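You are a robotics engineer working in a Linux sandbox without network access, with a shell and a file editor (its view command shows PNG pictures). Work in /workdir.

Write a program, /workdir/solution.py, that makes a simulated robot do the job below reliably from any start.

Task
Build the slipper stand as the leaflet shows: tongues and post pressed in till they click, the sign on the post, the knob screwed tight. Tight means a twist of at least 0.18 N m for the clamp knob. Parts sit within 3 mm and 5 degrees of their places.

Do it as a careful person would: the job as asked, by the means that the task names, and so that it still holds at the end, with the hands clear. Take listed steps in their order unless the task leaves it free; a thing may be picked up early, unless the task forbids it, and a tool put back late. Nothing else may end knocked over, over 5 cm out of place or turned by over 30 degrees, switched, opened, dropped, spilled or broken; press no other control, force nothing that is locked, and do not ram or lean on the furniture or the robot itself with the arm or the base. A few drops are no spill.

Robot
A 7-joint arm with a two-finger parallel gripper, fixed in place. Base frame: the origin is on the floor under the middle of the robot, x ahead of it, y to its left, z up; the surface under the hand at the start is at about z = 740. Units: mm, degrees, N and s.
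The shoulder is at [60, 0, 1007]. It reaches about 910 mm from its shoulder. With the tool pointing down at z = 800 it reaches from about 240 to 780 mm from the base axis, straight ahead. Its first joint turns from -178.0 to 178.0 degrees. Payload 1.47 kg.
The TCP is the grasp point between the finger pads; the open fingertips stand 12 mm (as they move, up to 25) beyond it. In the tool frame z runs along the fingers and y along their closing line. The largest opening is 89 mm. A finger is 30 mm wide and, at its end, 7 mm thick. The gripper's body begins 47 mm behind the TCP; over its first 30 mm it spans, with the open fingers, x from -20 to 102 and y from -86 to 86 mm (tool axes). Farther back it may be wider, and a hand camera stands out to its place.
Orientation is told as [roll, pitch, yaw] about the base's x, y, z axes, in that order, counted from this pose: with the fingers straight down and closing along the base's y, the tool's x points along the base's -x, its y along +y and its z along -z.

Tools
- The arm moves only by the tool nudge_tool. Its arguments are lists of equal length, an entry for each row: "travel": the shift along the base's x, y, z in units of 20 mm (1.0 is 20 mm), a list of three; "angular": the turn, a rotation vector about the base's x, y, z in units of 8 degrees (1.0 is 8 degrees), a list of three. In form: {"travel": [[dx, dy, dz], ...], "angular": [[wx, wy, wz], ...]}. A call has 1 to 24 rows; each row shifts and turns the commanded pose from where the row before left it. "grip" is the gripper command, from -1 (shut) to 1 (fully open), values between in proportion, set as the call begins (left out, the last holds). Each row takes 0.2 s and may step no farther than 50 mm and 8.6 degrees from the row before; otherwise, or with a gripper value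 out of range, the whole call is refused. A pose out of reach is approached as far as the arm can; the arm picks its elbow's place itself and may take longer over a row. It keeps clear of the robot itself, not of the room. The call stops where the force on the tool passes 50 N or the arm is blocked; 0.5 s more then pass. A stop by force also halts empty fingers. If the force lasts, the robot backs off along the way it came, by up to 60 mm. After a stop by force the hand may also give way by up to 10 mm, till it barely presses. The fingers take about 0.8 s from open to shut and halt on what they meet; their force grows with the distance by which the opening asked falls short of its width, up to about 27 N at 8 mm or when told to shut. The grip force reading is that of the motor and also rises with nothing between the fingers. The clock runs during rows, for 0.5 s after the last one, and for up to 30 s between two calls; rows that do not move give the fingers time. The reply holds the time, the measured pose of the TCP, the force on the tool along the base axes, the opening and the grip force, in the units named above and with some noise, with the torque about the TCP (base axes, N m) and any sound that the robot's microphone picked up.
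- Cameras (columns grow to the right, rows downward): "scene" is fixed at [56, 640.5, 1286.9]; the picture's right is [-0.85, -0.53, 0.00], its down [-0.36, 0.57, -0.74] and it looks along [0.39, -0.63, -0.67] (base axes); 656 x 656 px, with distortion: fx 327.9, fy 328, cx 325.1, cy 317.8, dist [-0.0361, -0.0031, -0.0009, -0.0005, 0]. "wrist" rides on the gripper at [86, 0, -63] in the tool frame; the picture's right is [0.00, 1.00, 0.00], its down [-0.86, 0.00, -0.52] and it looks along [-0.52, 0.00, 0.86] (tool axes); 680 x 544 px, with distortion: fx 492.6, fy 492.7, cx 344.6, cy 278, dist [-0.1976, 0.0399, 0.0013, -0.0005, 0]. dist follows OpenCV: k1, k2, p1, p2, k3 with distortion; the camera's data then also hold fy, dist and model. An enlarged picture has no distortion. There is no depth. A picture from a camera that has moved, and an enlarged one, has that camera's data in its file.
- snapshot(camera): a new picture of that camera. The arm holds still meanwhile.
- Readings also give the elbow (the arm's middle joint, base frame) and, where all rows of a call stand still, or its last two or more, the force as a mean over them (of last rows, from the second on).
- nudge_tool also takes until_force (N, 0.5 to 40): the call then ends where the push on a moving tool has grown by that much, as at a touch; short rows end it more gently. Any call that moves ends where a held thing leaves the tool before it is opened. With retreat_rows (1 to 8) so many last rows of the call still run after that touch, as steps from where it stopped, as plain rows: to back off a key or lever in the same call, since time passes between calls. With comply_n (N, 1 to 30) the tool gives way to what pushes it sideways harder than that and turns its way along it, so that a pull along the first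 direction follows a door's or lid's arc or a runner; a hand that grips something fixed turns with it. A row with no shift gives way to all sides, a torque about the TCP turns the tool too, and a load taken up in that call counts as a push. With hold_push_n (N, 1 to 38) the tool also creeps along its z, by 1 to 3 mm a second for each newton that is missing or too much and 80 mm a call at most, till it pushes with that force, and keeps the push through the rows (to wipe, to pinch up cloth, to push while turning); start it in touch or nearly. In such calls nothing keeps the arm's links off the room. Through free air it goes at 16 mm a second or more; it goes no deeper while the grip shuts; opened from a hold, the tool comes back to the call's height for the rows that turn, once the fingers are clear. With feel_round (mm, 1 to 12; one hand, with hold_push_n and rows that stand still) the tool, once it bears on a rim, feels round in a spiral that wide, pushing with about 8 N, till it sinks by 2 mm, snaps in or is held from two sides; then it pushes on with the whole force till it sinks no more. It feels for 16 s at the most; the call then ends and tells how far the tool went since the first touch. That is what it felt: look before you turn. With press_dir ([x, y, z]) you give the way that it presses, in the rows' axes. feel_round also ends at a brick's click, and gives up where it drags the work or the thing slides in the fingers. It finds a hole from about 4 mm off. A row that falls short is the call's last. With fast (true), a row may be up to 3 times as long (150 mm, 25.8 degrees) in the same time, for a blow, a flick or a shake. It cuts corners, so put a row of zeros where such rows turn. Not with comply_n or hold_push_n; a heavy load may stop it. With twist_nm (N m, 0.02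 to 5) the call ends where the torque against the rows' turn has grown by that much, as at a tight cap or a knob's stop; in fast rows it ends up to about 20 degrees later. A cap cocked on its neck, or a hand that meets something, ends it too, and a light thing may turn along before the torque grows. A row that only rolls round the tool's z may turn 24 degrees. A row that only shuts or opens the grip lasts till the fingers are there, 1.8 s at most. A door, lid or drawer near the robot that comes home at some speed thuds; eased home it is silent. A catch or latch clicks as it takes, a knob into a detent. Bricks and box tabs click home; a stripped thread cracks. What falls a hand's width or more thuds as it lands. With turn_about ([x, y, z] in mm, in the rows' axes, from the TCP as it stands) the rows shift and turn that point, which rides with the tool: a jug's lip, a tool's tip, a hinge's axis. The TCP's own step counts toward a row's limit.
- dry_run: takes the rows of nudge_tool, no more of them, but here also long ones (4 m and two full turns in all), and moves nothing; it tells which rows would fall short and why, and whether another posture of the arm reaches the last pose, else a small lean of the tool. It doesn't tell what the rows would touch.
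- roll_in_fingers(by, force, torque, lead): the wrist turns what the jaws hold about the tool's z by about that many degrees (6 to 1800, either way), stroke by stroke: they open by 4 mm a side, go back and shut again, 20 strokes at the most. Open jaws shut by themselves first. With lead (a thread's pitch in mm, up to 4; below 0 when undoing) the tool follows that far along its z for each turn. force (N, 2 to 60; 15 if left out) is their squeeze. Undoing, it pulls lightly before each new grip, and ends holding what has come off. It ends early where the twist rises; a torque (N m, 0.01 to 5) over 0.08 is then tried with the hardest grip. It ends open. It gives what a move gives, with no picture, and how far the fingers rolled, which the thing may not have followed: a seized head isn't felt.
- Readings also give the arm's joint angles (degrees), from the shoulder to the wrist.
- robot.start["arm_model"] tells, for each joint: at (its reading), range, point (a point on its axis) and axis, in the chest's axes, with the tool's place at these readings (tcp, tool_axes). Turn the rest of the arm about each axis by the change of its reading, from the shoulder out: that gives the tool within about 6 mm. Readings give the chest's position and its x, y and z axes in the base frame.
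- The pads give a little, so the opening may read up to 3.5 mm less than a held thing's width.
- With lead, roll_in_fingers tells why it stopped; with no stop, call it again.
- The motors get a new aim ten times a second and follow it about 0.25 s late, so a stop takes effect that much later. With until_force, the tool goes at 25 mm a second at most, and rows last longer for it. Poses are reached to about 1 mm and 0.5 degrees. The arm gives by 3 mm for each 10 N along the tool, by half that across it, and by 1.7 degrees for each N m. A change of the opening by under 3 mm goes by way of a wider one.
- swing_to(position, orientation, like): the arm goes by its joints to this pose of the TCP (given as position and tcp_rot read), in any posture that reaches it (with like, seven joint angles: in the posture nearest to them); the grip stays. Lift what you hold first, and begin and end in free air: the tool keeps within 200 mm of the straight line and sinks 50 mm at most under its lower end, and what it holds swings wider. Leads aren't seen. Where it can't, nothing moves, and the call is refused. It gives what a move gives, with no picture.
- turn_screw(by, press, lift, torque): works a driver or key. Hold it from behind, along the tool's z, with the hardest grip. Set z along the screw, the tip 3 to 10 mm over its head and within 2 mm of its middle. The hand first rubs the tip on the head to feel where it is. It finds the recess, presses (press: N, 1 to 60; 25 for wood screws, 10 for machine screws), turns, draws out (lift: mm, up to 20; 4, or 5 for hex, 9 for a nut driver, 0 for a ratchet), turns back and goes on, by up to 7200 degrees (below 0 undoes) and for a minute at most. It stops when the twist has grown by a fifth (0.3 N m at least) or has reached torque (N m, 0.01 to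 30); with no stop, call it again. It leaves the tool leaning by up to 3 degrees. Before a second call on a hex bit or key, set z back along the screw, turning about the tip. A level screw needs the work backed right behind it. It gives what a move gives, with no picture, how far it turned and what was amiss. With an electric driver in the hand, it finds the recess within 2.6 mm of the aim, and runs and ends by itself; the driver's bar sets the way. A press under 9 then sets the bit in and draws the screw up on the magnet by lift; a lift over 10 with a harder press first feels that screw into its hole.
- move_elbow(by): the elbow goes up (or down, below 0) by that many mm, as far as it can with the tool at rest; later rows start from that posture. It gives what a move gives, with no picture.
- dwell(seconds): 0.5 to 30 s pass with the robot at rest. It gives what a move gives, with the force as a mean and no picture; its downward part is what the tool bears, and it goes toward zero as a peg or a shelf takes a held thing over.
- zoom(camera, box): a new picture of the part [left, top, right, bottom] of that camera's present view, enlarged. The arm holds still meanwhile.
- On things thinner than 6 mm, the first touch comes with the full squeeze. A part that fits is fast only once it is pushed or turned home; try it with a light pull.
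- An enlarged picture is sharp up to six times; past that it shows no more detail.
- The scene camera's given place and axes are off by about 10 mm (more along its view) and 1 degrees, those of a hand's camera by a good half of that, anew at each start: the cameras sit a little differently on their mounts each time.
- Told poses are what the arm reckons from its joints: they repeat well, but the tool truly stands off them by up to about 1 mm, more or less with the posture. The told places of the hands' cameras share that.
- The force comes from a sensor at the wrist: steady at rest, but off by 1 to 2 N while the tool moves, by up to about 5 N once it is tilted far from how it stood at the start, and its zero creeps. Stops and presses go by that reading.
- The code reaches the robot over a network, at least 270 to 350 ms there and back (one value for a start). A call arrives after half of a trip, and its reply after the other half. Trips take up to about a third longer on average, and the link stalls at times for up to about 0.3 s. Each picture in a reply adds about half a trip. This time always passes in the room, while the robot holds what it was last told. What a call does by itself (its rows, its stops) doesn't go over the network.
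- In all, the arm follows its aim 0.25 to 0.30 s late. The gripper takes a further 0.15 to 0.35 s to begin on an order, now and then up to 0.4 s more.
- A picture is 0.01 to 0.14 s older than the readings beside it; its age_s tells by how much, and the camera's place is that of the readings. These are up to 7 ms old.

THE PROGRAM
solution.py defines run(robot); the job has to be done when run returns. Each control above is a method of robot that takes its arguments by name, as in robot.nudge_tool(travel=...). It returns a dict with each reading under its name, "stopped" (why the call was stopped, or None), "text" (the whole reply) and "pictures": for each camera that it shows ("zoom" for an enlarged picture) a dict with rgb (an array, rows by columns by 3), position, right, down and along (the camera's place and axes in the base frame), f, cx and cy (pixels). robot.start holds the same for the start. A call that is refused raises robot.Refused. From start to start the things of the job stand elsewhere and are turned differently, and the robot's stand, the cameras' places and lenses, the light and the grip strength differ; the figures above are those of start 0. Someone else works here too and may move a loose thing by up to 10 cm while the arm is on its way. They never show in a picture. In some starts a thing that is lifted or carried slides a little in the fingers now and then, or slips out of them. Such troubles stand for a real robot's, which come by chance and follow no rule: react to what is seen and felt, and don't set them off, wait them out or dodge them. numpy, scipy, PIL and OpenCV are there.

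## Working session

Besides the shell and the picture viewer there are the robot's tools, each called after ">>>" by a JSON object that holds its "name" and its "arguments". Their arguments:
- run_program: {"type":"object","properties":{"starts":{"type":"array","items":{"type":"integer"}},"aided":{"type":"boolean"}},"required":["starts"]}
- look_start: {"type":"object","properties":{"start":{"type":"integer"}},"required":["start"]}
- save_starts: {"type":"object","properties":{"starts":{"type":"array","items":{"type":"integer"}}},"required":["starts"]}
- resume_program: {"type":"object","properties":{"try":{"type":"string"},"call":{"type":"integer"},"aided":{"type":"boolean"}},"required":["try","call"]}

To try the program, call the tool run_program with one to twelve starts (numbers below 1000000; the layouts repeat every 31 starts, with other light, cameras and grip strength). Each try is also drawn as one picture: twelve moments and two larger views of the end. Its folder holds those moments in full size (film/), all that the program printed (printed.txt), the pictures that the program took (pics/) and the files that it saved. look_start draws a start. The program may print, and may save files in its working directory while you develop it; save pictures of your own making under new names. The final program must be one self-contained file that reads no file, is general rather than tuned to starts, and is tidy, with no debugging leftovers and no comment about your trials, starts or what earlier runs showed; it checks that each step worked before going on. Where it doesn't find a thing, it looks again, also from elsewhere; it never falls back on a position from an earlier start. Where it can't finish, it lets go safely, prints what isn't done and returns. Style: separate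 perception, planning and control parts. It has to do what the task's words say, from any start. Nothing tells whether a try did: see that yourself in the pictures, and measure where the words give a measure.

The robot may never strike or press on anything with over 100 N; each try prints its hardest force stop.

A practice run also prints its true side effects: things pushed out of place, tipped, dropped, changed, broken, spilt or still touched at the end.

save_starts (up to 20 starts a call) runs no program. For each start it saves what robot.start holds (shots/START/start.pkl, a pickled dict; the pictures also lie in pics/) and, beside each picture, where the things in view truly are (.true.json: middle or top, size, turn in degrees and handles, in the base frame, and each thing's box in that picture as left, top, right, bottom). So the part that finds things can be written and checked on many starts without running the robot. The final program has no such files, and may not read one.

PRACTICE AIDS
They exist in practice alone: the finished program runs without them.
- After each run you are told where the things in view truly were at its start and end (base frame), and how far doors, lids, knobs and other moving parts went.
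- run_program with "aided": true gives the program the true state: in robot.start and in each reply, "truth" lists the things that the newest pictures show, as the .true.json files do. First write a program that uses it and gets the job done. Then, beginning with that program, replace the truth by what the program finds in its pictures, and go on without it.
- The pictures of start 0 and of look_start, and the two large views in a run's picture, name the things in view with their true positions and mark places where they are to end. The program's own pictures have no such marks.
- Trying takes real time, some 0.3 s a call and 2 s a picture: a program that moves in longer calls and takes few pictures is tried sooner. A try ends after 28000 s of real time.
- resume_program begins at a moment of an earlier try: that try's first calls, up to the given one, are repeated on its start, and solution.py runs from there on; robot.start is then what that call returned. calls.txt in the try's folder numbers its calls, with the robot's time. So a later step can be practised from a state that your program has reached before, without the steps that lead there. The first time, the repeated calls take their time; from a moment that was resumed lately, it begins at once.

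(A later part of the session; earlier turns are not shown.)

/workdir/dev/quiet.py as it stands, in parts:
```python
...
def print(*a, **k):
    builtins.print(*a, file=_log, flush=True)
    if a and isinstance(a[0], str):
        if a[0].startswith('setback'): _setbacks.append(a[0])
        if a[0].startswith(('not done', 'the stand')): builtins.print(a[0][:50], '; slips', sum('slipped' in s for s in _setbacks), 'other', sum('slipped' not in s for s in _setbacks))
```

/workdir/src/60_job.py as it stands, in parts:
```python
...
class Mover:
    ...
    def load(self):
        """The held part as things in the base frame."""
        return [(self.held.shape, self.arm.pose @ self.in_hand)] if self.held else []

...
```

>>> {"name": "run_program", "arguments": {"starts": [2035,2036,2037,2038,2039,2040,2041,2042,2043,2044,2045,2046]}}

```text
start 2035: the program ran to its end; ended at 744 s after 287 calls; force stops 0; side effects: none; picture: runs/036_start2035/film.png
truly, at the start (base frame, mm): slipper stand base middle [502.0, 1.0, 753.0], turned -161.0 degrees; slipper sign middle [451.0, -314.0, 758.0], turned 173.0 degrees; short tongue middle [657.0, -318.0, 746.0], turned -112.0 degrees; short tongue middle [666.0, 150.0, 746.0], turned -89.0 degrees; long tongue middle [770.0, 263.0, 746.0], turned -101.0 degrees; long tongue middle [614.0, -204.0, 746.0], turned -82.0 degrees; stand post middle [729.0, -15.0, 749.0], turned 177.0 degrees; clamp knob middle [396.0, 158.0, 754.0], turned 173.0 degrees
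truly, at the end (base frame, mm): slipper stand base middle [502.0, 1.0, 753.0], turned -161.0 degrees; slipper sign middle [502.0, 1.0, 974.0], turned -162.0 degrees; short tongue middle [426.0, 20.0, 815.0], turned -163.0 degrees; short tongue middle [551.0, 62.0, 815.0], turned -163.0 degrees; long tongue middle [453.0, -60.0, 840.0], turned -162.0 degrees; long tongue middle [578.0, -18.0, 840.0], turned 20.0 degrees; stand post middle [502.0, 1.0, 876.0], turned -162.0 degrees; clamp knob middle [502.0, 1.0, 1006.0], turned 133.0 degrees
the stand is built

start 2036: the program ran to its end; ended at 730 s after 287 calls; force stops 0; side effects: none; picture: runs/036_start2036/film.png
truly, at the start (base frame, mm): slipper stand base middle [546.0, -29.0, 753.0], turned 7.0 degrees; slipper sign middle [436.0, -233.0, 758.0], turned 59.0 degrees; short tongue middle [632.0, -292.0, 746.0], turned -65.0 degrees; short tongue middle [590.0, 115.0, 746.0], turned -93.0 degrees; long tongue middle [631.0, 268.0, 746.0], turned -92.0 degrees; long tongue middle [655.0, -188.0, 746.0], turned -94.0 degrees; stand post middle [747.0, 1.0, 749.0], turned -179.0 degrees; clamp knob middle [477.0, 158.0, 754.0], turned -70.0 degrees; small nine tile middle [500.0, 355.0, 749.0], turned -78.0 degrees; small two tile middle [575.0, 355.0, 749.0], turned -65.0 degrees; small zero tile middle [500.0, 430.0, 749.0], turned -155.0 degrees; small six tile middle [575.0, 430.0, 749.0], turned -105.0 degrees; per sack tile middle [650.0, 420.0, 748.0], turned -110.0 degrees; small seven tile middle [500.0, 500.0, 749.0], turned -70.0 degrees; small one tile middle [575.0, 500.0, 749.0], turned -98.0 degrees
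truly, at the end (base frame, mm): slipper stand base middle [546.0, -29.0, 753.0], turned 7.0 degrees; short tongue middle [617.0, -62.0, 815.0], turned 7.0 degrees; short tongue middle [486.0, -79.0, 815.0], turned 7.0 degrees; long tongue middle [475.0, 5.0, 840.0], turned -172.0 degrees; long tongue middle [606.0, 21.0, 840.0], turned 7.0 degrees; stand post middle [546.0, -29.0, 876.0], turned 7.0 degrees; small nine tile middle [500.0, 355.0, 749.0], turned -78.0 degrees; small zero tile middle [500.0, 430.0, 749.0], turned -155.0 degrees; small two tile middle [575.0, 355.0, 749.0], turned -65.0 degrees
the stand is built

start 2037: the program ran to its end; ended at 903 s after 370 calls; force stops 0; side effects: none; picture: runs/036_start2037/film.png
truly, at the start (base frame, mm): slipper stand base middle [513.0, -59.0, 753.0], turned -127.0 degrees; slipper sign middle [489.0, -313.0, 758.0], turned 175.0 degrees; short tongue middle [622.0, -377.0, 746.0], turned -83.0 degrees; short tongue middle [709.0, 129.0, 746.0], turned -99.0 degrees; long tongue middle [721.0, 225.0, 746.0], turned -101.0 degrees; long tongue middle [668.0, -256.0, 746.0], turned -93.0 degrees; stand post middle [722.0, -42.0, 749.0], turned 162.0 degrees; clamp knob middle [321.0, 84.0, 754.0], turned 82.0 degrees; small nine tile middle [500.0, 305.0, 749.0], turned -78.0 degrees; small zero tile middle [500.0, 380.0, 749.0], turned -155.0 degrees; small seven tile middle [500.0, 450.0, 749.0], turned -70.0 degrees; small two tile middle [575.0, 305.0, 749.0], turned -65.0 degrees; small six tile middle [575.0, 380.0, 749.0], turned -105.0 degrees; small one tile middle [575.0, 450.0, 749.0], turned -98.0 degrees; per sack tile middle [650.0, 370.0, 748.0], turned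 -110.0 degrees; round sale tile middle [650.0, 450.0, 748.0], turned -40.0 degrees
truly, at the end (base frame, mm): slipper stand base middle [562.0, -5.0, 753.0], turned -121.0 degrees; slipper sign middle [562.0, -5.0, 974.0], turned -120.0 degrees; short tongue middle [493.0, -41.0, 815.0], turned -120.0 degrees; short tongue middle [560.0, 73.0, 815.0], turned -120.0 degrees; long tongue middle [565.0, -83.0, 840.0], turned -120.0 degrees; long tongue middle [632.0, 30.0, 840.0], turned -120.0 degrees; stand post middle [562.0, -5.0, 876.0], turned -120.0 degrees; clamp knob middle [562.0, -5.0, 1006.0], turned 54.0 degrees; small nine tile middle [500.0, 305.0, 749.0], turned -78.0 degrees; small zero tile middle [500.0, 380.0, 749.0], turned -155.0 degrees; small two tile middle [575.0, 305.0, 749.0], turned -65.0 degrees; small seven tile middle [500.0, 450.0, 749.0], turned -70.0 degrees; small six tile middle [575.0, 380.0, 749.0], turned -105.0 degrees
setback while mounting the long tongue: the base is no longer where it was
the stand is built

start 2038: the program ran to its end; ended at 889 s after 358 calls; force stops 0; side effects: none; picture: runs/036_start2038/film.png
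truly, at the start (base frame, mm): slipper stand base middle [615.0, 3.0, 753.0], turned -96.0 degrees; slipper sign middle [374.0, -205.0, 758.0], turned 132.0 degrees; short tongue middle [546.0, -321.0, 746.0], turned -79.0 degrees; short tongue middle [661.0, 174.0, 746.0], turned -95.0 degrees; long tongue middle [570.0, 258.0, 746.0], turned -92.0 degrees; long tongue middle [620.0, -194.0, 746.0], turned -93.0 degrees; stand post middle [752.0, -25.0, 749.0], turned 179.0 degrees; clamp knob middle [456.0, -19.0, 754.0], turned 16.0 degrees
truly, at the end (base frame, mm): slipper stand base middle [615.0, 3.0, 753.0], turned -97.0 degrees; slipper sign middle [615.0, 3.0, 974.0], turned 83.0 degrees; short tongue middle [580.0, 73.0, 815.0], turned -98.0 degrees; short tongue middle [565.0, -58.0, 815.0], turned -98.0 degrees; long tongue middle [664.0, 64.0, 840.0], turned -97.0 degrees; long tongue middle [649.0, -67.0, 840.0], turned -98.0 degrees; stand post middle [615.0, 3.0, 876.0], turned -97.0 degrees; clamp knob middle [615.0, 3.0, 1006.0], turned -17.0 degrees
setback while mounting the post: the post slipped out of the fingers
the stand is built

start 2039: the program ran to its end; ended at 889 s after 346 calls; force stops 0; side effects: none; picture: runs/036_start2039/film.png
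truly, at the start (base frame, mm): slipper stand base middle [456.0, -49.0, 753.0], turned -166.0 degrees; slipper sign middle [673.0, 24.0, 758.0], turned -86.0 degrees; short tongue middle [713.0, -257.0, 746.0], turned -97.0 degrees; short tongue middle [637.0, 161.0, 746.0], turned -111.0 degrees; long tongue middle [625.0, 329.0, 746.0], turned -94.0 degrees; long tongue middle [702.0, -161.0, 746.0], turned -94.0 degrees; stand post middle [782.0, 51.0, 749.0], turned -171.0 degrees; clamp knob middle [883.0, 104.0, 754.0], turned 66.0 degrees; small nine tile middle [550.0, 405.0, 749.0], turned -78.0 degrees; small zero tile middle [550.0, 480.0, 749.0], turned -155.0 degrees; small two tile middle [625.0, 405.0, 749.0], turned -65.0 degrees; small six tile middle [625.0, 480.0, 749.0], turned -105.0 degrees; small seven tile middle [550.0, 550.0, 749.0], turned -70.0 degrees; per sack tile middle [700.0, 470.0, 748.0], turned -110.0 degrees; small one tile middle [625.0, 550.0, 749.0], turned -98.0 degrees
truly, at the end (base frame, mm): slipper stand base middle [456.0, -49.0, 753.0], turned -166.0 degrees; slipper sign middle [456.0, -49.0, 974.0], turned -166.0 degrees; short tongue middle [382.0, -24.0, 815.0], turned -165.0 degrees; short tongue middle [510.0, 8.0, 815.0], turned -165.0 degrees; long tongue middle [530.0, -74.0, 840.0], turned -166.0 degrees; long tongue middle [402.0, -106.0, 840.0], turned 13.0 degrees; stand post middle [456.0, -49.0, 876.0], turned -166.0 degrees; clamp knob middle [456.0, -49.0, 1006.0], turned -27.0 degrees; small nine tile middle [550.0, 405.0, 749.0], turned -78.0 degrees
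setback while mounting the long tongue: the long tongue is no longer where it was
the stand is built

start 2040: the program ran to its end; ended at 760 s after 305 calls; force stops 0; side effects: none; picture: runs/036_start2040/film.png
truly, at the start (base frame, mm): slipper stand base middle [645.0, -202.0, 753.0], turned -89.0 degrees; slipper sign middle [480.0, -410.0, 758.0], turned 14.0 degrees; short tongue middle [599.0, -522.0, 746.0], turned -96.0 degrees; short tongue middle [728.0, -28.0, 746.0], turned -90.0 degrees; long tongue middle [695.0, 64.0, 746.0], turned -77.0 degrees; long tongue middle [656.0, -401.0, 746.0], turned -85.0 degrees; stand post middle [755.0, -211.0, 749.0], turned -180.0 degrees; clamp knob middle [487.0, -166.0, 754.0], turned 12.0 degrees; small nine tile middle [500.0, 155.0, 749.0], turned -78.0 degrees; small two tile middle [575.0, 155.0, 749.0], turned -65.0 degrees; small zero tile middle [500.0, 230.0, 749.0], turned -155.0 degrees; small six tile middle [575.0, 230.0, 749.0], turned -105.0 degrees; small seven tile middle [500.0, 300.0, 749.0], turned -70.0 degrees; per sack tile middle [650.0, 220.0, 748.0], turned -110.0 degrees; small one tile middle [575.0, 300.0, 749.0], turned -98.0 degrees
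truly, at the end (base frame, mm): slipper stand base middle [645.0, -202.0, 753.0], turned -89.0 degrees; slipper sign middle [645.0, -201.0, 974.0], turned 92.0 degrees; short tongue middle [602.0, -137.0, 815.0], turned -89.0 degrees; short tongue middle [604.0, -268.0, 815.0], turned -90.0 degrees; long tongue middle [688.0, -267.0, 840.0], turned -89.0 degrees; long tongue middle [686.0, -135.0, 840.0], turned -89.0 degrees; stand post middle [645.0, -202.0, 876.0], turned -89.0 degrees; clamp knob middle [645.0, -202.0, 1006.0], turned 0.0 degrees; small zero tile middle [500.0, 230.0, 749.0], turned -155.0 degrees; small seven tile middle [500.0, 300.0, 749.0], turned -70.0 degrees; small nine tile middle [500.0, 155.0, 749.0], turned -78.0 degrees; small six tile middle [575.0, 230.0, 749.0], turned -105.0 degrees; small one tile middle [575.0, 300.0, 749.0], turned -98.0 degrees; small two tile middle [575.0, 155.0, 749.0], turned -65.0 degrees
the stand is built

start 2041: the program ran to its end; ended at 1175 s after 500 calls; force stops 0; side effects: none; picture: runs/036_start2041/film.png
truly, at the start (base frame, mm): slipper stand base middle [638.0, 23.0, 753.0], turned -88.0 degrees; slipper sign middle [454.0, -27.0, 758.0], turned 143.0 degrees; short tongue middle [613.0, -281.0, 746.0], turned -101.0 degrees; short tongue middle [564.0, 214.0, 746.0], turned -72.0 degrees; long tongue middle [645.0, 332.0, 746.0], turned -85.0 degrees; long tongue middle [639.0, -149.0, 746.0], turned -85.0 degrees; stand post middle [755.0, 39.0, 749.0], turned -180.0 degrees; clamp knob middle [490.0, 115.0, 754.0], turned 114.0 degrees; small nine tile middle [500.0, 405.0, 749.0], turned -78.0 degrees; small zero tile middle [500.0, 480.0, 749.0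], turned -155.0 degrees; small two tile middle [575.0, 405.0, 749.0], turned -65.0 degrees; small seven tile middle [500.0, 550.0, 749.0], turned -70.0 degrees; small six tile middle [575.0, 480.0, 749.0], turned -105.0 degrees; small one tile middle [575.0, 550.0, 749.0], turned -98.0 degrees; per sack tile middle [650.0, 470.0, 748.0], turned -110.0 degrees
truly, at the end (base frame, mm): slipper stand base middle [638.0, 23.0, 753.0], turned -88.0 degrees; slipper sign middle [638.0, 23.0, 974.0], turned 91.0 degrees; short tongue middle [599.0, -44.0, 815.0], turned -88.0 degrees; short tongue middle [594.0, 88.0, 815.0], turned -89.0 degrees; long tongue middle [678.0, 91.0, 840.0], turned -88.0 degrees; long tongue middle [683.0, -41.0, 840.0], turned -88.0 degrees; stand post middle [638.0, 23.0, 876.0], turned -88.0 degrees; clamp knob middle [638.0, 23.0, 1006.0], turned 90.0 degrees
setback while mounting the long tongue: the long tongue is no longer where it was
setback while mounting the long tongue: the long tongue slipped out of the fingers
setback while mounting the long tongue: the long tongue slipped out of the fingers
setback while mounting the post: the post slipped out of the fingers
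the stand is built

start 2042: the program ran to its end; ended at 734 s after 285 calls; force stops 0; side effects: none; picture: runs/036_start2042/film.png
truly, at the start (base frame, mm): slipper stand base middle [422.0, -158.0, 753.0], turned 159.0 degrees; slipper sign middle [526.0, -366.0, 758.0], turned -28.0 degrees; short tongue middle [699.0, -315.0, 746.0], turned -54.0 degrees; short tongue middle [625.0, 153.0, 746.0], turned -105.0 degrees; long tongue middle [764.0, 247.0, 746.0], turned -87.0 degrees; long tongue middle [675.0, -196.0, 746.0], turned -85.0 degrees; stand post middle [658.0, -20.0, 749.0], turned -150.0 degrees; clamp knob middle [554.0, 271.0, 754.0], turned -64.0 degrees; small nine tile middle [500.0, 355.0, 749.0], turned -78.0 degrees; small two tile middle [575.0, 355.0, 749.0], turned -65.0 degrees
truly, at the end (base frame, mm): slipper stand base middle [422.0, -158.0, 753.0], turned 159.0 degrees; slipper sign middle [422.0, -158.0, 974.0], turned -22.0 degrees; short tongue middle [376.0, -95.0, 815.0], turned 159.0 degrees; short tongue middle [499.0, -143.0, 815.0], turned 159.0 degrees; long tongue middle [345.0, -173.0, 840.0], turned -21.0 degrees; long tongue middle [468.0, -221.0, 840.0], turned 159.0 degrees; stand post middle [422.0, -158.0, 876.0], turned 158.0 degrees; clamp knob middle [422.0, -158.0, 1006.0], turned -149.0 degrees; small nine tile middle [500.0, 355.0, 749.0], turned -78.0 degrees; small zero tile middle [500.0, 430.0, 749.0], turned -155.0 degrees; small two tile middle [575.0, 355.0, 749.0], turned -65.0 degrees
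the stand is built

start 2043: the program ran to its end; ended at 1867 s after 831 calls; force stops 0; side effects: none; picture: runs/036_start2043/film.png
truly, at the start (base frame, mm): slipper stand base middle [442.0, -110.0, 753.0], turned -34.0 degrees; slipper sign middle [661.0, -137.0, 758.0], turned 5.0 degrees; short tongue middle [553.0, -404.0, 746.0], turned -103.0 degrees; short tongue middle [629.0, 65.0, 746.0], turned -97.0 degrees; long tongue middle [665.0, 150.0, 746.0], turned -96.0 degrees; long tongue middle [666.0, -302.0, 746.0], turned -96.0 degrees; stand post middle [757.0, -96.0, 749.0], turned -177.0 degrees; clamp knob middle [841.0, 32.0, 754.0], turned -81.0 degrees; small nine tile middle [500.0, 255.0, 749.0], turned -78.0 degrees; small two tile middle [575.0, 255.0, 749.0], turned -65.0 degrees
truly, at the end (base frame, mm): slipper stand base middle [442.0, -110.0, 753.0], turned -34.0 degrees; slipper sign middle [442.0, -110.0, 974.0], turned -34.0 degrees; short tongue middle [474.0, -181.0, 815.0], turned -35.0 degrees; short tongue middle [364.0, -108.0, 815.0], turned -35.0 degrees; long tongue middle [410.0, -38.0, 840.0], turned 147.0 degrees; long tongue middle [520.0, -112.0, 840.0], turned -34.0 degrees; stand post middle [442.0, -110.0, 876.0], turned -34.0 degrees; clamp knob middle [442.0, -110.0, 1006.0], turned -173.0 degrees; small nine tile middle [500.0, 255.0, 749.0], turned -78.0 degrees; small zero tile middle [500.0, 330.0, 749.0], turned -155.0 degrees; small seven tile middle [500.0, 400.0, 749.0], turned -70.0 degrees; small two tile middle [575.0, 255.0, 749.0], turned -65.0 degrees; small six tile middle [575.0, 330.0, 749.0], turned -105.0 degrees
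setback while mounting the long tongue: the fingers missed the long tongue
setback while mounting the post: the post slipped out of the fingers
setback while mounting the post: the post slipped out of the fingers
setback while mounting the post: the post slipped out of the fingers
setback while mounting the post: the post slipped out of the fingers
setback while mounting the post: the post slipped out of the fingers
setback while mounting the post: the post slipped out of the fingers
the stand is built

start 2044: the program ran to its end; ended at 845 s after 315 calls; force stops 0; side effects: none; picture: runs/036_start2044/film.png
truly, at the start (base frame, mm): slipper stand base middle [428.0, 68.0, 753.0], turned -19.0 degrees; slipper sign middle [704.0, -310.0, 758.0], turned 147.0 degrees; short tongue middle [650.0, -212.0, 746.0], turned -75.0 degrees; short tongue middle [701.0, 262.0, 746.0], turned -91.0 degrees; long tongue middle [688.0, 354.0, 746.0], turned -102.0 degrees; long tongue middle [670.0, -107.0, 746.0], turned -87.0 degrees; stand post middle [673.0, 97.0, 749.0], turned -163.0 degrees; clamp knob middle [384.0, 236.0, 754.0], turned 60.0 degrees; small nine tile middle [500.0, 455.0, 749.0], turned -78.0 degrees
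truly, at the end (base frame, mm): slipper stand base middle [428.0, 69.0, 753.0], turned -19.0 degrees; slipper sign middle [428.0, 69.0, 974.0], turned 160.0 degrees; short tongue middle [477.0, 8.0, 815.0], turned -19.0 degrees; short tongue middle [352.0, 50.0, 815.0], turned -18.0 degrees; long tongue middle [379.0, 130.0, 840.0], turned 161.0 degrees; long tongue middle [504.0, 87.0, 840.0], turned 161.0 degrees; stand post middle [428.0, 69.0, 876.0], turned -19.0 degrees; clamp knob middle [428.0, 69.0, 1006.0], turned 6.0 degrees
setback while mounting the long tongue: the fingers missed the long tongue
the stand is built

start 2045: the program ran to its end; ended at 737 s after 293 calls; force stops 0; side effects: none; picture: runs/036_start2045/film.png
truly, at the start (base frame, mm): slipper stand base middle [493.0, 72.0, 753.0], turned 167.0 degrees; slipper sign middle [660.0, 142.0, 758.0], turned 94.0 degrees; short tongue middle [659.0, -228.0, 746.0], turned -107.0 degrees; short tongue middle [619.0, 251.0, 746.0], turned -86.0 degrees; long tongue middle [688.0, 362.0, 746.0], turned -109.0 degrees; long tongue middle [610.0, -83.0, 746.0], turned -82.0 degrees; stand post middle [748.0, 102.0, 749.0], turned 173.0 degrees; clamp knob middle [453.0, 229.0, 754.0], turned -16.0 degrees
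truly, at the end (base frame, mm): slipper stand base middle [493.0, 72.0, 753.0], turned 167.0 degrees; slipper sign middle [493.0, 72.0, 974.0], turned -13.0 degrees; short tongue middle [438.0, 128.0, 815.0], turned 169.0 degrees; short tongue middle [567.0, 98.0, 815.0], turned 169.0 degrees; long tongue middle [420.0, 46.0, 840.0], turned 168.0 degrees; long tongue middle [548.0, 16.0, 840.0], turned -13.0 degrees; stand post middle [493.0, 72.0, 876.0], turned 168.0 degrees; clamp knob middle [493.0, 72.0, 1006.0], turned -51.0 degrees
the stand is built

start 2046: the program ran to its end; ended at 816 s after 316 calls; force stops 0; side effects: none; picture: runs/036_start2046/film.png
truly, at the start (base frame, mm): slipper stand base middle [685.0, 95.0, 753.0], turned -82.0 degrees; slipper sign middle [476.0, -49.0, 758.0], turned 147.0 degrees; short tongue middle [680.0, -199.0, 746.0], turned -79.0 degrees; short tongue middle [703.0, 280.0, 746.0], turned -92.0 degrees; long tongue middle [626.0, 367.0, 746.0], turned -77.0 degrees; long tongue middle [715.0, -101.0, 746.0], turned -97.0 degrees; stand post middle [812.0, 107.0, 749.0], turned 179.0 degrees; clamp knob middle [498.0, 245.0, 754.0], turned -51.0 degrees
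truly, at the end (base frame, mm): slipper stand base middle [685.0, 95.0, 753.0], turned -82.0 degrees; slipper sign middle [685.0, 95.0, 974.0], turned 97.0 degrees; short tongue middle [652.0, 24.0, 815.0], turned -84.0 degrees; short tongue middle [634.0, 155.0, 815.0], turned -84.0 degrees; long tongue middle [718.0, 166.0, 840.0], turned -83.0 degrees; long tongue middle [735.0, 35.0, 840.0], turned -83.0 degrees; stand post middle [685.0, 95.0, 876.0], turned -83.0 degrees; clamp knob middle [685.0, 95.0, 1006.0], turned -91.0 degrees
the stand is built
```

View /workdir/runs/036_start2036/film.png

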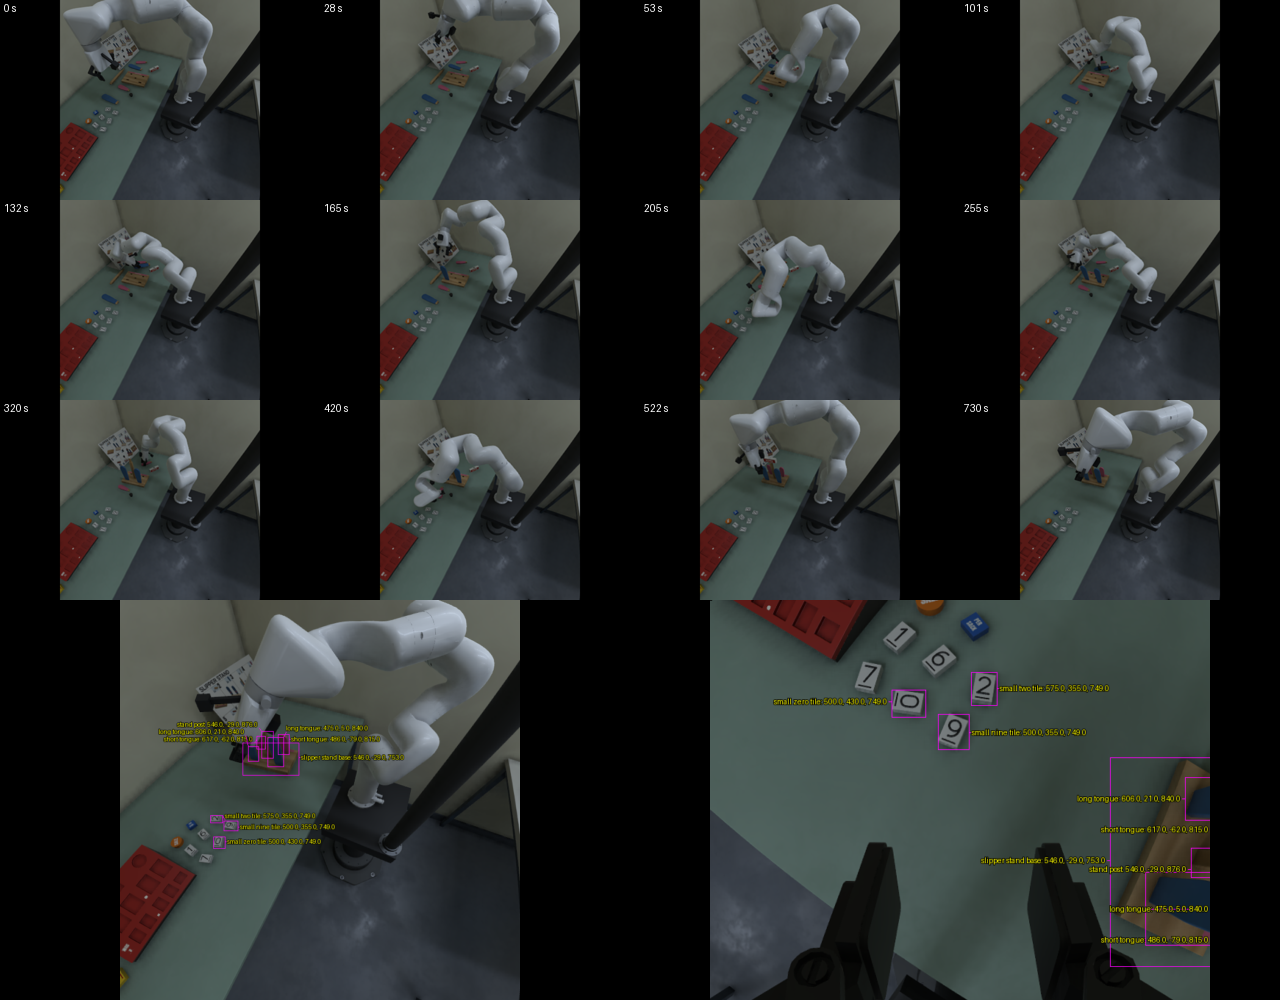

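View /workdir/runs/036_start2037/film.png

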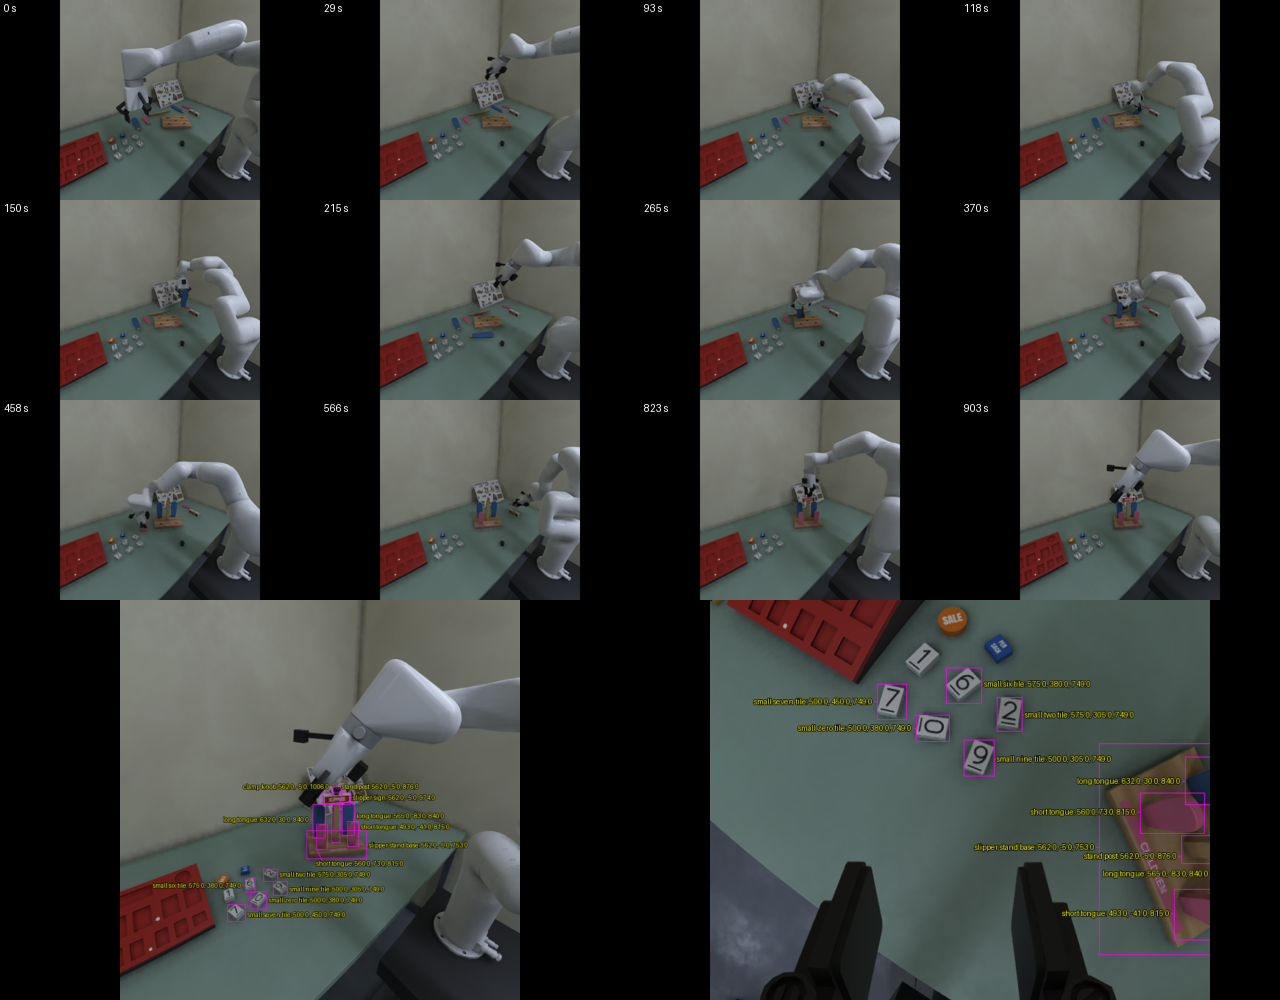

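```bash
cd /workdir && ls runs/036_start2036 runs/036_start2036/film && tail -12 runs/036_start2036/calls.txt | cut -c1-260; grep -n "TIGHT" src/*.py; sed -n 1,125p src/50_control.py
```

```text
runs/036_start2036:
calls.txt
film
film.png
pics
printed.txt
solution.py

runs/036_start2036/film:
00_0s.png
01_28s.png
02_53s.png
03_101s.png
04_132s.png
05_165s.png
06_205s.png
07_255s.png
08_320s.png
09_420s.png
10_522s.png
11_730s.png
275 534.6 s nudge_tool
276 538.5 s nudge_tool
277 540.4 s nudge_tool
278 542.1 s nudge_tool
279 595.8 s roll_in_fingers
280 650.4 s roll_in_fingers
281 710.8 s roll_in_fingers
282 723.6 s roll_in_fingers
283 725.7 s nudge_tool
284 726.1 s snapshot
285 728.8 s swing_to
286 730.2 s swing_to
src/10_models.py:213:THREAD_LENGTH, THREAD_PITCH, TIGHT = 6.0, 1.0, 0.25
src/60_job.py:573:            tight, rolled = arm.roll(720, TIGHT, THREAD_PITCH)
# ======================================================================================
# Control
# ======================================================================================

class Setback(Exception):
    """A step went wrong in a way that another try may mend."""


class NoPath(Setback):
    """The planner knows no clear way to a pose."""


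class Arm:
    """The robot's controls in terms of poses, with its latest readings."""

    STILL = np.zeros((2, 6))

    def __init__(self, robot):
        self.robot, self.reading = robot, robot.start
        self.clicked = False

    @property
    def pose(self):
        turned = Rotation.from_euler('xyz', self.reading['tcp_rot'], degrees=True).as_matrix()
        return make_pose(turned @ TOOL_DOWN[:3, :3], self.reading['position'])

    @property
    def joints(self):
        return np.radians(self.reading['joint angles'])

    @property
    def opening(self):
        return float(np.clip(self.reading['gripper_width'], 0, FULL_OPENING))

    @property
    def force(self):
        return np.array(self.reading.get('mean force', self.reading['force']), float)

    @property
    def dropped(self):
        """Whether the fingers have shut on nothing."""
        return self.opening < 4.5

    def _note(self, reading):
        self.reading = reading
        noises = [line for line in reading['text'].splitlines() if line.startswith('heard')]
        self.clicked |= any('snap' in line or 'click' in line for line in noises)

    def picture(self):
        return self.robot.snapshot(camera='wrist')['pictures']['wrist']

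    @staticmethod
    def _arguments(rows):
        return {'travel': (rows[:, :3] / 20).tolist(), 'angular': (rows[:, 3:] / 8).tolist()}

    def send(self, rows, **options):
        """Runs rows of shifts and turns; tells whether they all ran."""
        for first in range(0, len(rows), 24):
            self._note(self.robot.nudge_tool(**self._arguments(rows[first:first + 24]), **options))
            if self.reading['stopped'] or 'out of reach' in self.reading['text']:
                return False
        return True

    @staticmethod
    def rows_along(poses, pace=1.0):
        """Rows that follow the poses, starting and ending gently."""
        poses = np.array(poses)
        turns = Rotation.from_matrix(poses[:, :3, :3])
        lengths = np.maximum(np.linalg.norm(np.diff(poses[:, :3, 3], axis=0), axis=1) / 42,
                             np.degrees((turns[1:] * turns[:-1].inv()).magnitude()) / 7.8)
        marks = np.r_[0, np.cumsum(lengths + 1e-6)] / pace
        speeds = np.ones(int(marks[-1]) + 2)
        speeds[[0, -1]] = 0.5
        times = np.r_[0, np.cumsum(speeds)] / speeds.sum() * marks[-1] * (1 - 1e-9)
        places = np.column_stack([np.interp(times, marks, poses[:, k, 3]) for k in range(3)])
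        turns = Slerp(marks, turns)(times)
        return np.hstack([np.diff(places, axis=0), (turns[1:] * turns[:-1].inv()).as_rotvec(degrees=True)])

    def follow(self, poses, pace=1.0, **options):
        """Goes along the poses, and gives an arm that lags some more time."""
        arrived = self.send(np.vstack([self.rows_along(poses, pace), self.STILL]), **options)
        if arrived and 'hold_push_n' not in options and gap(self.pose, poses[-1])[0] > 3.5:
            return self.send(np.tile(self.STILL, (3, 1)))
        return arrived

    def straight(self, goal, pace=1.0, **options):
        return self.follow([self.pose, goal], pace, **options)

    def push(self, depth, force, aside=(0, 0), step=2.0):
        """Goes slowly down, and aside as it starts, until the force has grown; tells whether it met something."""
        count = max(1, int(np.ceil(depth / step)))
        rows = np.tile([0, 0, -depth / count, 0, 0, 0], (count, 1))
        rows[0, :2] = aside
        return not self.send(rows, until_force=force)

    def feel_round(self, radius, force):
        """Feels for a hole under the held part, and pushes the part down into it."""
        self.send(np.zeros((4, 6)), hold_push_n=force, feel_round=radius, press_dir=[0, 0, -1])

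    def step(self, shift_by, count=2):
        return self.send(np.vstack([np.tile(np.r_[shift_by, 0, 0, 0] / count, (count, 1)), self.STILL]))

    def open_to(self, opening):
        self.send(self.STILL[:1], grip=float(np.clip(2 * opening / FULL_OPENING - 1, -1, 1)))

    def shut(self):
        self.open_to(0)

    def roll(self, angle, torque, pitch):
        """Screws what is between the jaws; tells whether the twist rose to that torque, and the angle rolled."""
        self._note(self.robot.roll_in_fingers(by=angle, force=15, torque=torque, lead=pitch))
        return 'torque asked' in (self.reading['stopped'] or ''), abs(self.reading['fingers rolled'])

    def swing(self, goal, joints):
        """Goes to goal in the posture nearest to joints; tells whether it got there, or None if refused."""
        angles = Rotation.from_matrix((goal @ TOOL_DOWN)[:3, :3]).as_euler('xyz', degrees=True)
        try:
            self._note(self.robot.swing_to(position=goal[:3, 3].tolist(), orientation=angles.tolist(),
                                           like=np.degrees(joints).tolist()))
        except self.robot.Refused:
            return None
        return not self.reading['stopped']
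```

```bash
cd /workdir && python3 - <<'E'
import glob,cv2,numpy as np
ims=[]
for s in range(2035,2047):
    f=sorted(glob.glob(f'runs/036_start{s}/pics/*wrist*.png'),key=lambda p:int(p.split('/')[-1].split('_')[0]))
    im=cv2.imread(f[-1]); im=cv2.resize(im,(425,340),interpolation=cv2.INTER_AREA)
    im=np.clip(im.astype(float)*110/im.mean(),0,255).astype(np.uint8)
    cv2.putText(im,str(s),(5,22),0,0.7,(0,255,255),2); ims.append(im); print(f[-1])
cv2.imwrite('pics/final036.png',np.vstack([np.hstack(ims[i:i+4]) for i in range(0,12,4)]))
E
cat runs/036_start2036/printed.txt; cat runs/036_start2043/printed.txt
```

```text
runs/036_start2035/pics/331_wrist.png
runs/036_start2036/pics/330_wrist.png
runs/036_start2037/pics/417_wrist.png
runs/036_start2038/pics/400_wrist.png
runs/036_start2039/pics/391_wrist.png
runs/036_start2040/pics/347_wrist.png
runs/036_start2041/pics/546_wrist.png
runs/036_start2042/pics/328_wrist.png
runs/036_start2043/pics/891_wrist.png
runs/036_start2044/pics/360_wrist.png
runs/036_start2045/pics/336_wrist.png
runs/036_start2046/pics/356_wrist.png
the stand is built
setback while mounting the long tongue: the fingers missed the long tongue
setback while mounting the post: the post slipped out of the fingers
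setback while mounting the post: the post slipped out of the fingers
setback while mounting the post: the post slipped out of the fingers
setback while mounting the post: the post slipped out of the fingers
setback while mounting the post: the post slipped out of the fingers
setback while mounting the post: the post slipped out of the fingers
the stand is built
```

View /workdir/pics/final036.png

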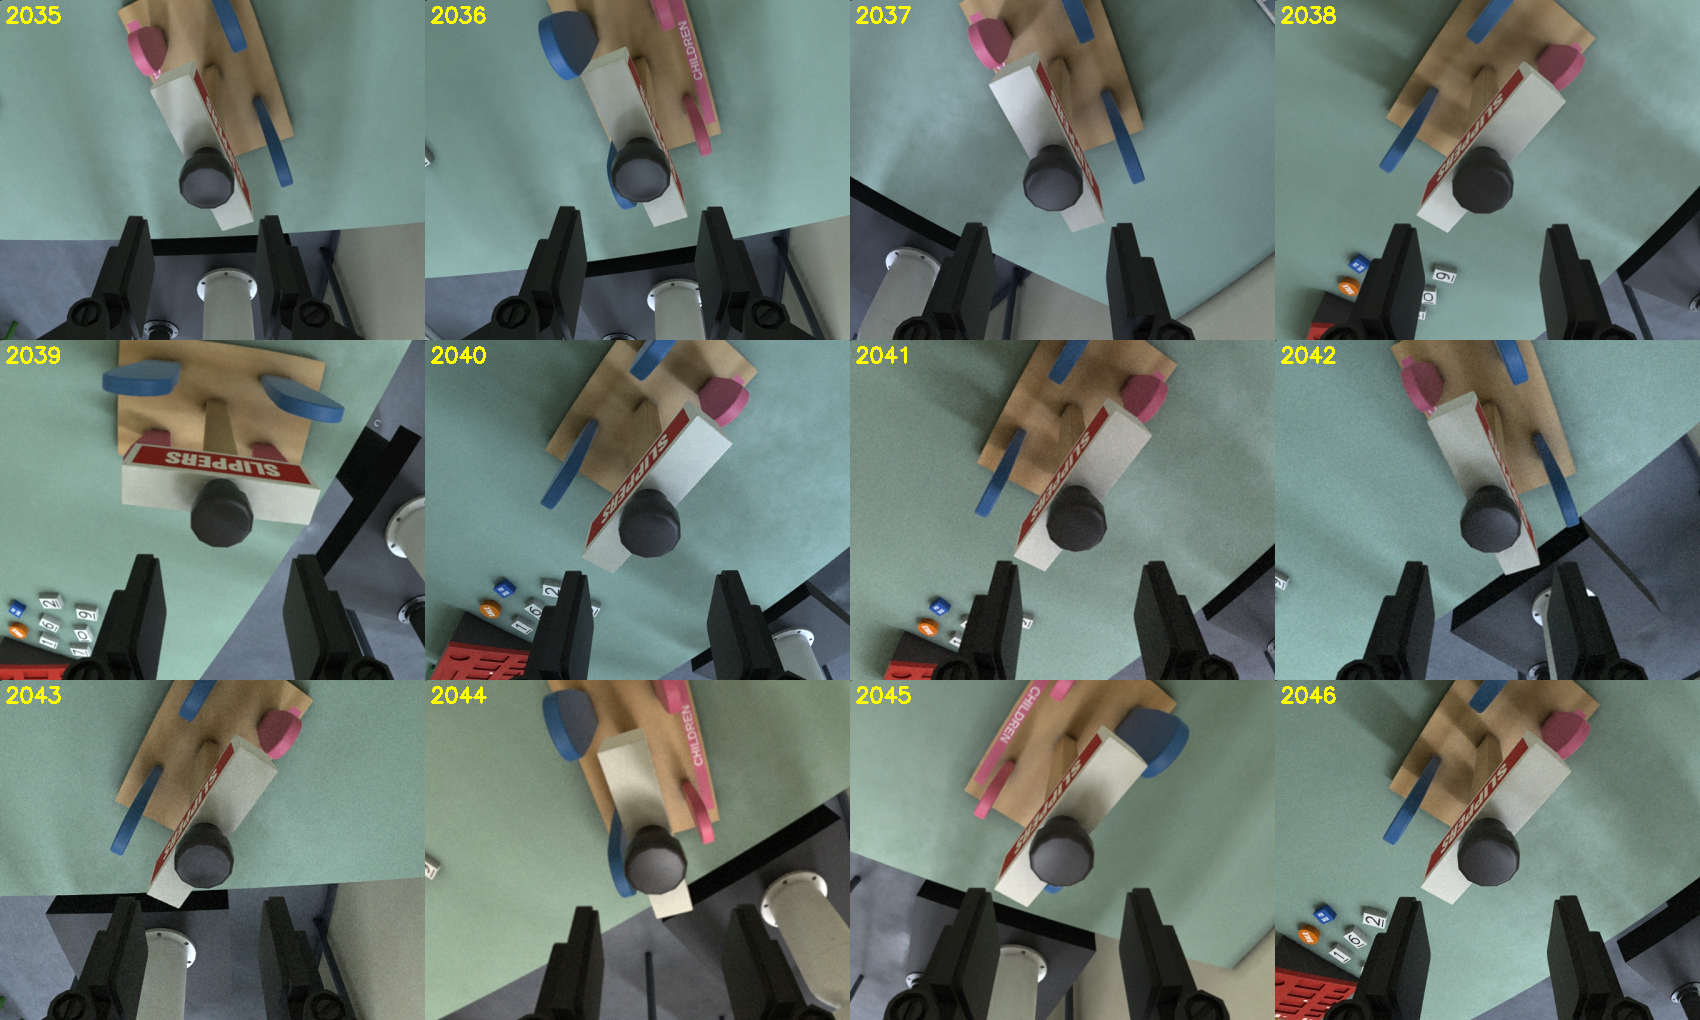

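```bash
cd /workdir && cat dev/plain.py; awk '{printf "%s:%s:%s ", $1,int($2),substr($4,1,2)} END{print ""}' runs/036_start2043/calls.txt | cut -c1-200; cat dev/slips.py | head -30
```

```text
# offline access to a plain run's pictures
from viz import *
import re
def pics(run):
    return sorted(glob.glob(f'{rundir(run)}/pics/*_wrist.png'),key=lambda p:int(re.search(r'(\d+)_wrist',p).group(1)))[1:]
def pic(f):
    d=json.load(open(f[:-4]+'.json')); d['rgb']=cv2.imread(f)[...,::-1].copy(); return d
def view(cam,f,w=88.8):
    d=pic(f); ax=np.column_stack([d['right'],d['down'],d['along']]); told=S.make_pose(S.Rotation.from_matrix(ax).as_matrix(),d['position'])
    return S.View(cam,d,told@S.inverse(S.CAMERA_IN_TOOL),w)
def setup(run):
    P=pics(run); cam=S.Camera(); cam.learn_colours([pic(f) for f in P[:6]])
    V=[view(cam,f) for f in P[:10]]
    b=S.find_base(V[:6],740.); b=S.fit_pose(S.BASE,b,V[:6],S.ON_TABLE,reach=12.).pose
    b,good=S.calibrate(cam,b,V)
    return cam,b,P
1:1:sw 2:3:sw 3:5:sw 4:6:sn 5:9:sw 6:9:sn 7:12:sw 8:12:sn 9:15:sw 10:15:sn 11:18:sw 12:18:sn 13:20:sw 14:21:sn 15:29:sw 16:31:sw 17:32:sn 18:35:sw 19:37:sw 20:39:sw 21:41:sw 22:41:sn 23:44:sw 24:46:sw
import re,sys,glob
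for d in sorted(sum((glob.glob(f'/workdir/runs/{int(a):03d}_start*') for a in sys.argv[1:]),[])):
    try: L=open(d+'/log.txt').read().split('\n')
    except: continue
    out=[]; t0=None; grips=0; drop=False; p0=None; held=0; slides=[]
    for i,l in enumerate(L):
        m=re.match(r'   #(\d+) (\w+) (\{.*?\})? ?t: (\S+) (\[.*?\])',l)
        if 'DROP' in l: drop=True
        if not m: continue
        w=float(re.search(r' w: (\S+)',l)[1]); t=float(m[4]); p=eval(m[5])
        if m[3] and "'grip': -1.0" in m[3] and w>8: t0=t; p0=p; grips+=1; drop=False; n0=int(m[1]); continue
        if t0 and m[3] and 'grip' in m[3]: held+=t-t0; t0=None
        if t0 and (w<4.5 or 'left the tool' in l):
            out.append(f'#{m[1]} {t-t0:.0f}s c{int(m[1])-n0} z{p[2]-p0[2]:.0f} d{((p[0]-p0[0])**2+(p[1]-p0[1])**2)**.5:.0f}'); held+=t-t0; t0=None
    print(d[-12:],grips,f'{held:.0f}s',' | '.join(out))
```

View /workdir/runs/036_start2043/film.png

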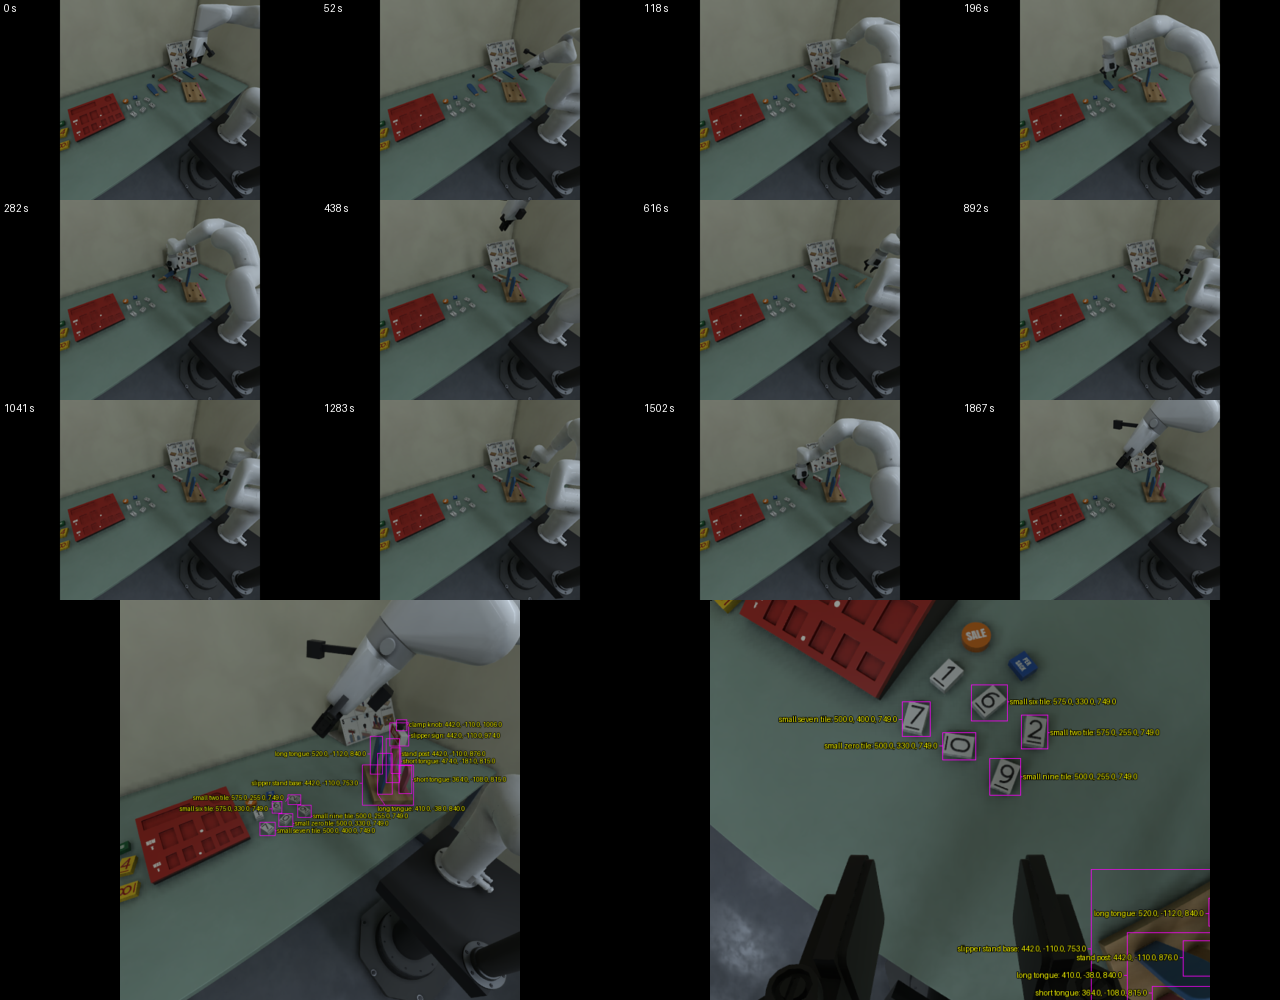

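```bash
cd /workdir && python3 - <<'E'
import glob,cv2,numpy as np,json,re
d='runs/036_start2043'
calls=[l.split() for l in open(d+'/calls.txt')]
snaps=[(int(c[0]),float(c[1])) for c in calls if c[3]=='snapshot']
f=sorted(glob.glob(f'{d}/pics/*wrist*.png'),key=lambda p:int(p.split('/')[-1].split('_')[0]))[1:]
print(len(snaps),len(f))
out=[]
for (n,t),p in zip(snaps,f):
    j=json.load(open(p[:-4]+'.json'))
    if 300<t<1300: out.append((n,t,p,np.round(j['position'])))
ims=[]
for n,t,p,pos in out:
    if pos[2]<1010:
        im=cv2.imread(p); im=cv2.resize(im,(300,240),interpolation=cv2.INTER_AREA)
        im=np.clip(im.astype(float)*110/im.mean(),0,255).astype(np.uint8)
        cv2.putText(im,f'{n} {t:.0f}s z{pos[2]:.0f}',(5,18),0,0.55,(0,255,255),2); ims.append(im)
print(len(ims))
while len(ims)%6: ims.append(ims[0]*0)
cv2.imwrite('pics/a.png',np.vstack([np.hstack(ims[i:i+6]) for i in range(0,len(ims),6)]))
print(' '.join(f'{c[0]}:{c[3][:2]}' for c in calls if 330<float(c[1])<1000))
E
```

```text
180 180
32
150:sw 151:sw 152:sn 153:nu 154:sn 155:nu 156:sn 157:nu 158:nu 159:sw 160:sw 161:sn 162:nu 163:sw 164:sw 165:sw 166:sn 167:nu 168:nu 169:nu 170:nu 171:sw 172:sw 173:sw 174:sn 175:nu 176:nu 177:nu 178:sw 179:nu 180:sw 181:sw 182:sn 183:nu 184:nu 185:nu 186:nu 187:sw 188:sw 189:nu 190:nu 191:sw 192:sw 193:sw 194:sn 195:sw 196:sw 197:sn 198:sw 199:sn 200:sw 201:sn 202:sw 203:sw 204:sn 205:sw 206:sn 207:sw 208:sw 209:sw 210:sw 211:sn 212:sw 213:sw 214:sn 215:sw 216:sw 217:sn 218:sw 219:sn 220:sw 221:nu 222:sw 223:sn 224:nu 225:nu 226:nu 227:nu 228:sw 229:sw 230:sw 231:sw 232:sw 233:sw 234:sn 235:nu 236:nu 237:nu 238:nu 239:sw 240:sw 241:sw 242:sw 243:sw 244:sn 245:sw 246:sw 247:sn 248:sw 249:sw 250:sn 251:sw 252:sn 253:nu 254:sw 255:sw 256:sn 257:nu 258:nu 259:nu 260:nu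 261:sw 262:nu 263:nu 264:sw 265:sw 266:sw 267:sn 268:sw 269:sw 270:sn 271:sw 272:sn 273:sw 274:sn 275:sw 276:sw 277:sn 278:sw 279:sn 280:sw 281:sw 282:sw 283:sw 284:sn 285:sw 286:sw 287:sn 288:sw 289:sw 290:sn 291:sw 292:sn 293:nu 294:sw 295:sw 296:sn 297:nu 298:nu 299:nu 300:nu 301:sw 302:sw 303:sw 304:sn 305:nu 306:nu 307:nu 308:nu 309:sw 310:sn 311:sw 312:sw 313:sn 314:sw 315:sw 316:sn 317:sw 318:sn 319:nu 320:sw 321:sw 322:sn 323:nu 324:nu 325:nu 326:nu 327:sw 328:sw 329:sw 330:sn 331:nu 332:nu 333:nu 334:nu 335:sw 336:sn 337:sw 338:sw 339:sn 340:sw 341:sw 342:sn 343:sw 344:sn 345:nu 346:sw 347:sw 348:sn 349:nu 350:nu 351:nu 352:nu 353:sw 354:sw 355:sw 356:sn 357:nu 358:nu 359:nu 360:nu 361:sw 362:sn 363:sw 364:sw 365:sn 366:sw 367:sw 368:sn 369:sw 370:sn 371:nu 372:sw 373:sw 374:sn 375:nu 376:nu 377:nu 378:nu 379:sw 380:sw 381:sw 382:sn 383:nu 384:nu 385:nu 386:nu 387:sw 388:sn 389:sw 390:sw 391:sn 392:sw 393:sw 394:sn 395:sw 396:sn 397:nu 398:sw 399:sw 400:sn 401:nu 402:nu 403:nu 404:nu 405:sw 406:sw 407:sw 408:sn 409:nu 410:nu 411:nu 412:nu 413:sw 414:sn 415:sw 416:sw 417:sn 418:sw 419:sw 420:sn 421:sw 422:sn 423:nu 424:sw 425:sw 426:sn 427:nu 428:nu 429:nu 430:nu 431:sw 432:sw 433:sw 434:sn 435:nu 436:nu 437:nu 438:sw 439:sw 440:sw 441:sw 442:sw 443:sw 444:sn 445:sw 446:sw 447:sw 448:sn 449:sw 450:sn 451:sw 452:sn 453:sw 454:sw 455:sn 456:sw 457:sn 458:sw 459:sw 460:sw 461:sw 462:sn 463:sw 464:sw 465:sn 466:sw 467:sw 468:sn 469:sw 470:sn 471:nu 472:sw 473:sw 474:sn 475:nu 476:nu 477:nu 478:nu 479:sw 480:sw
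```

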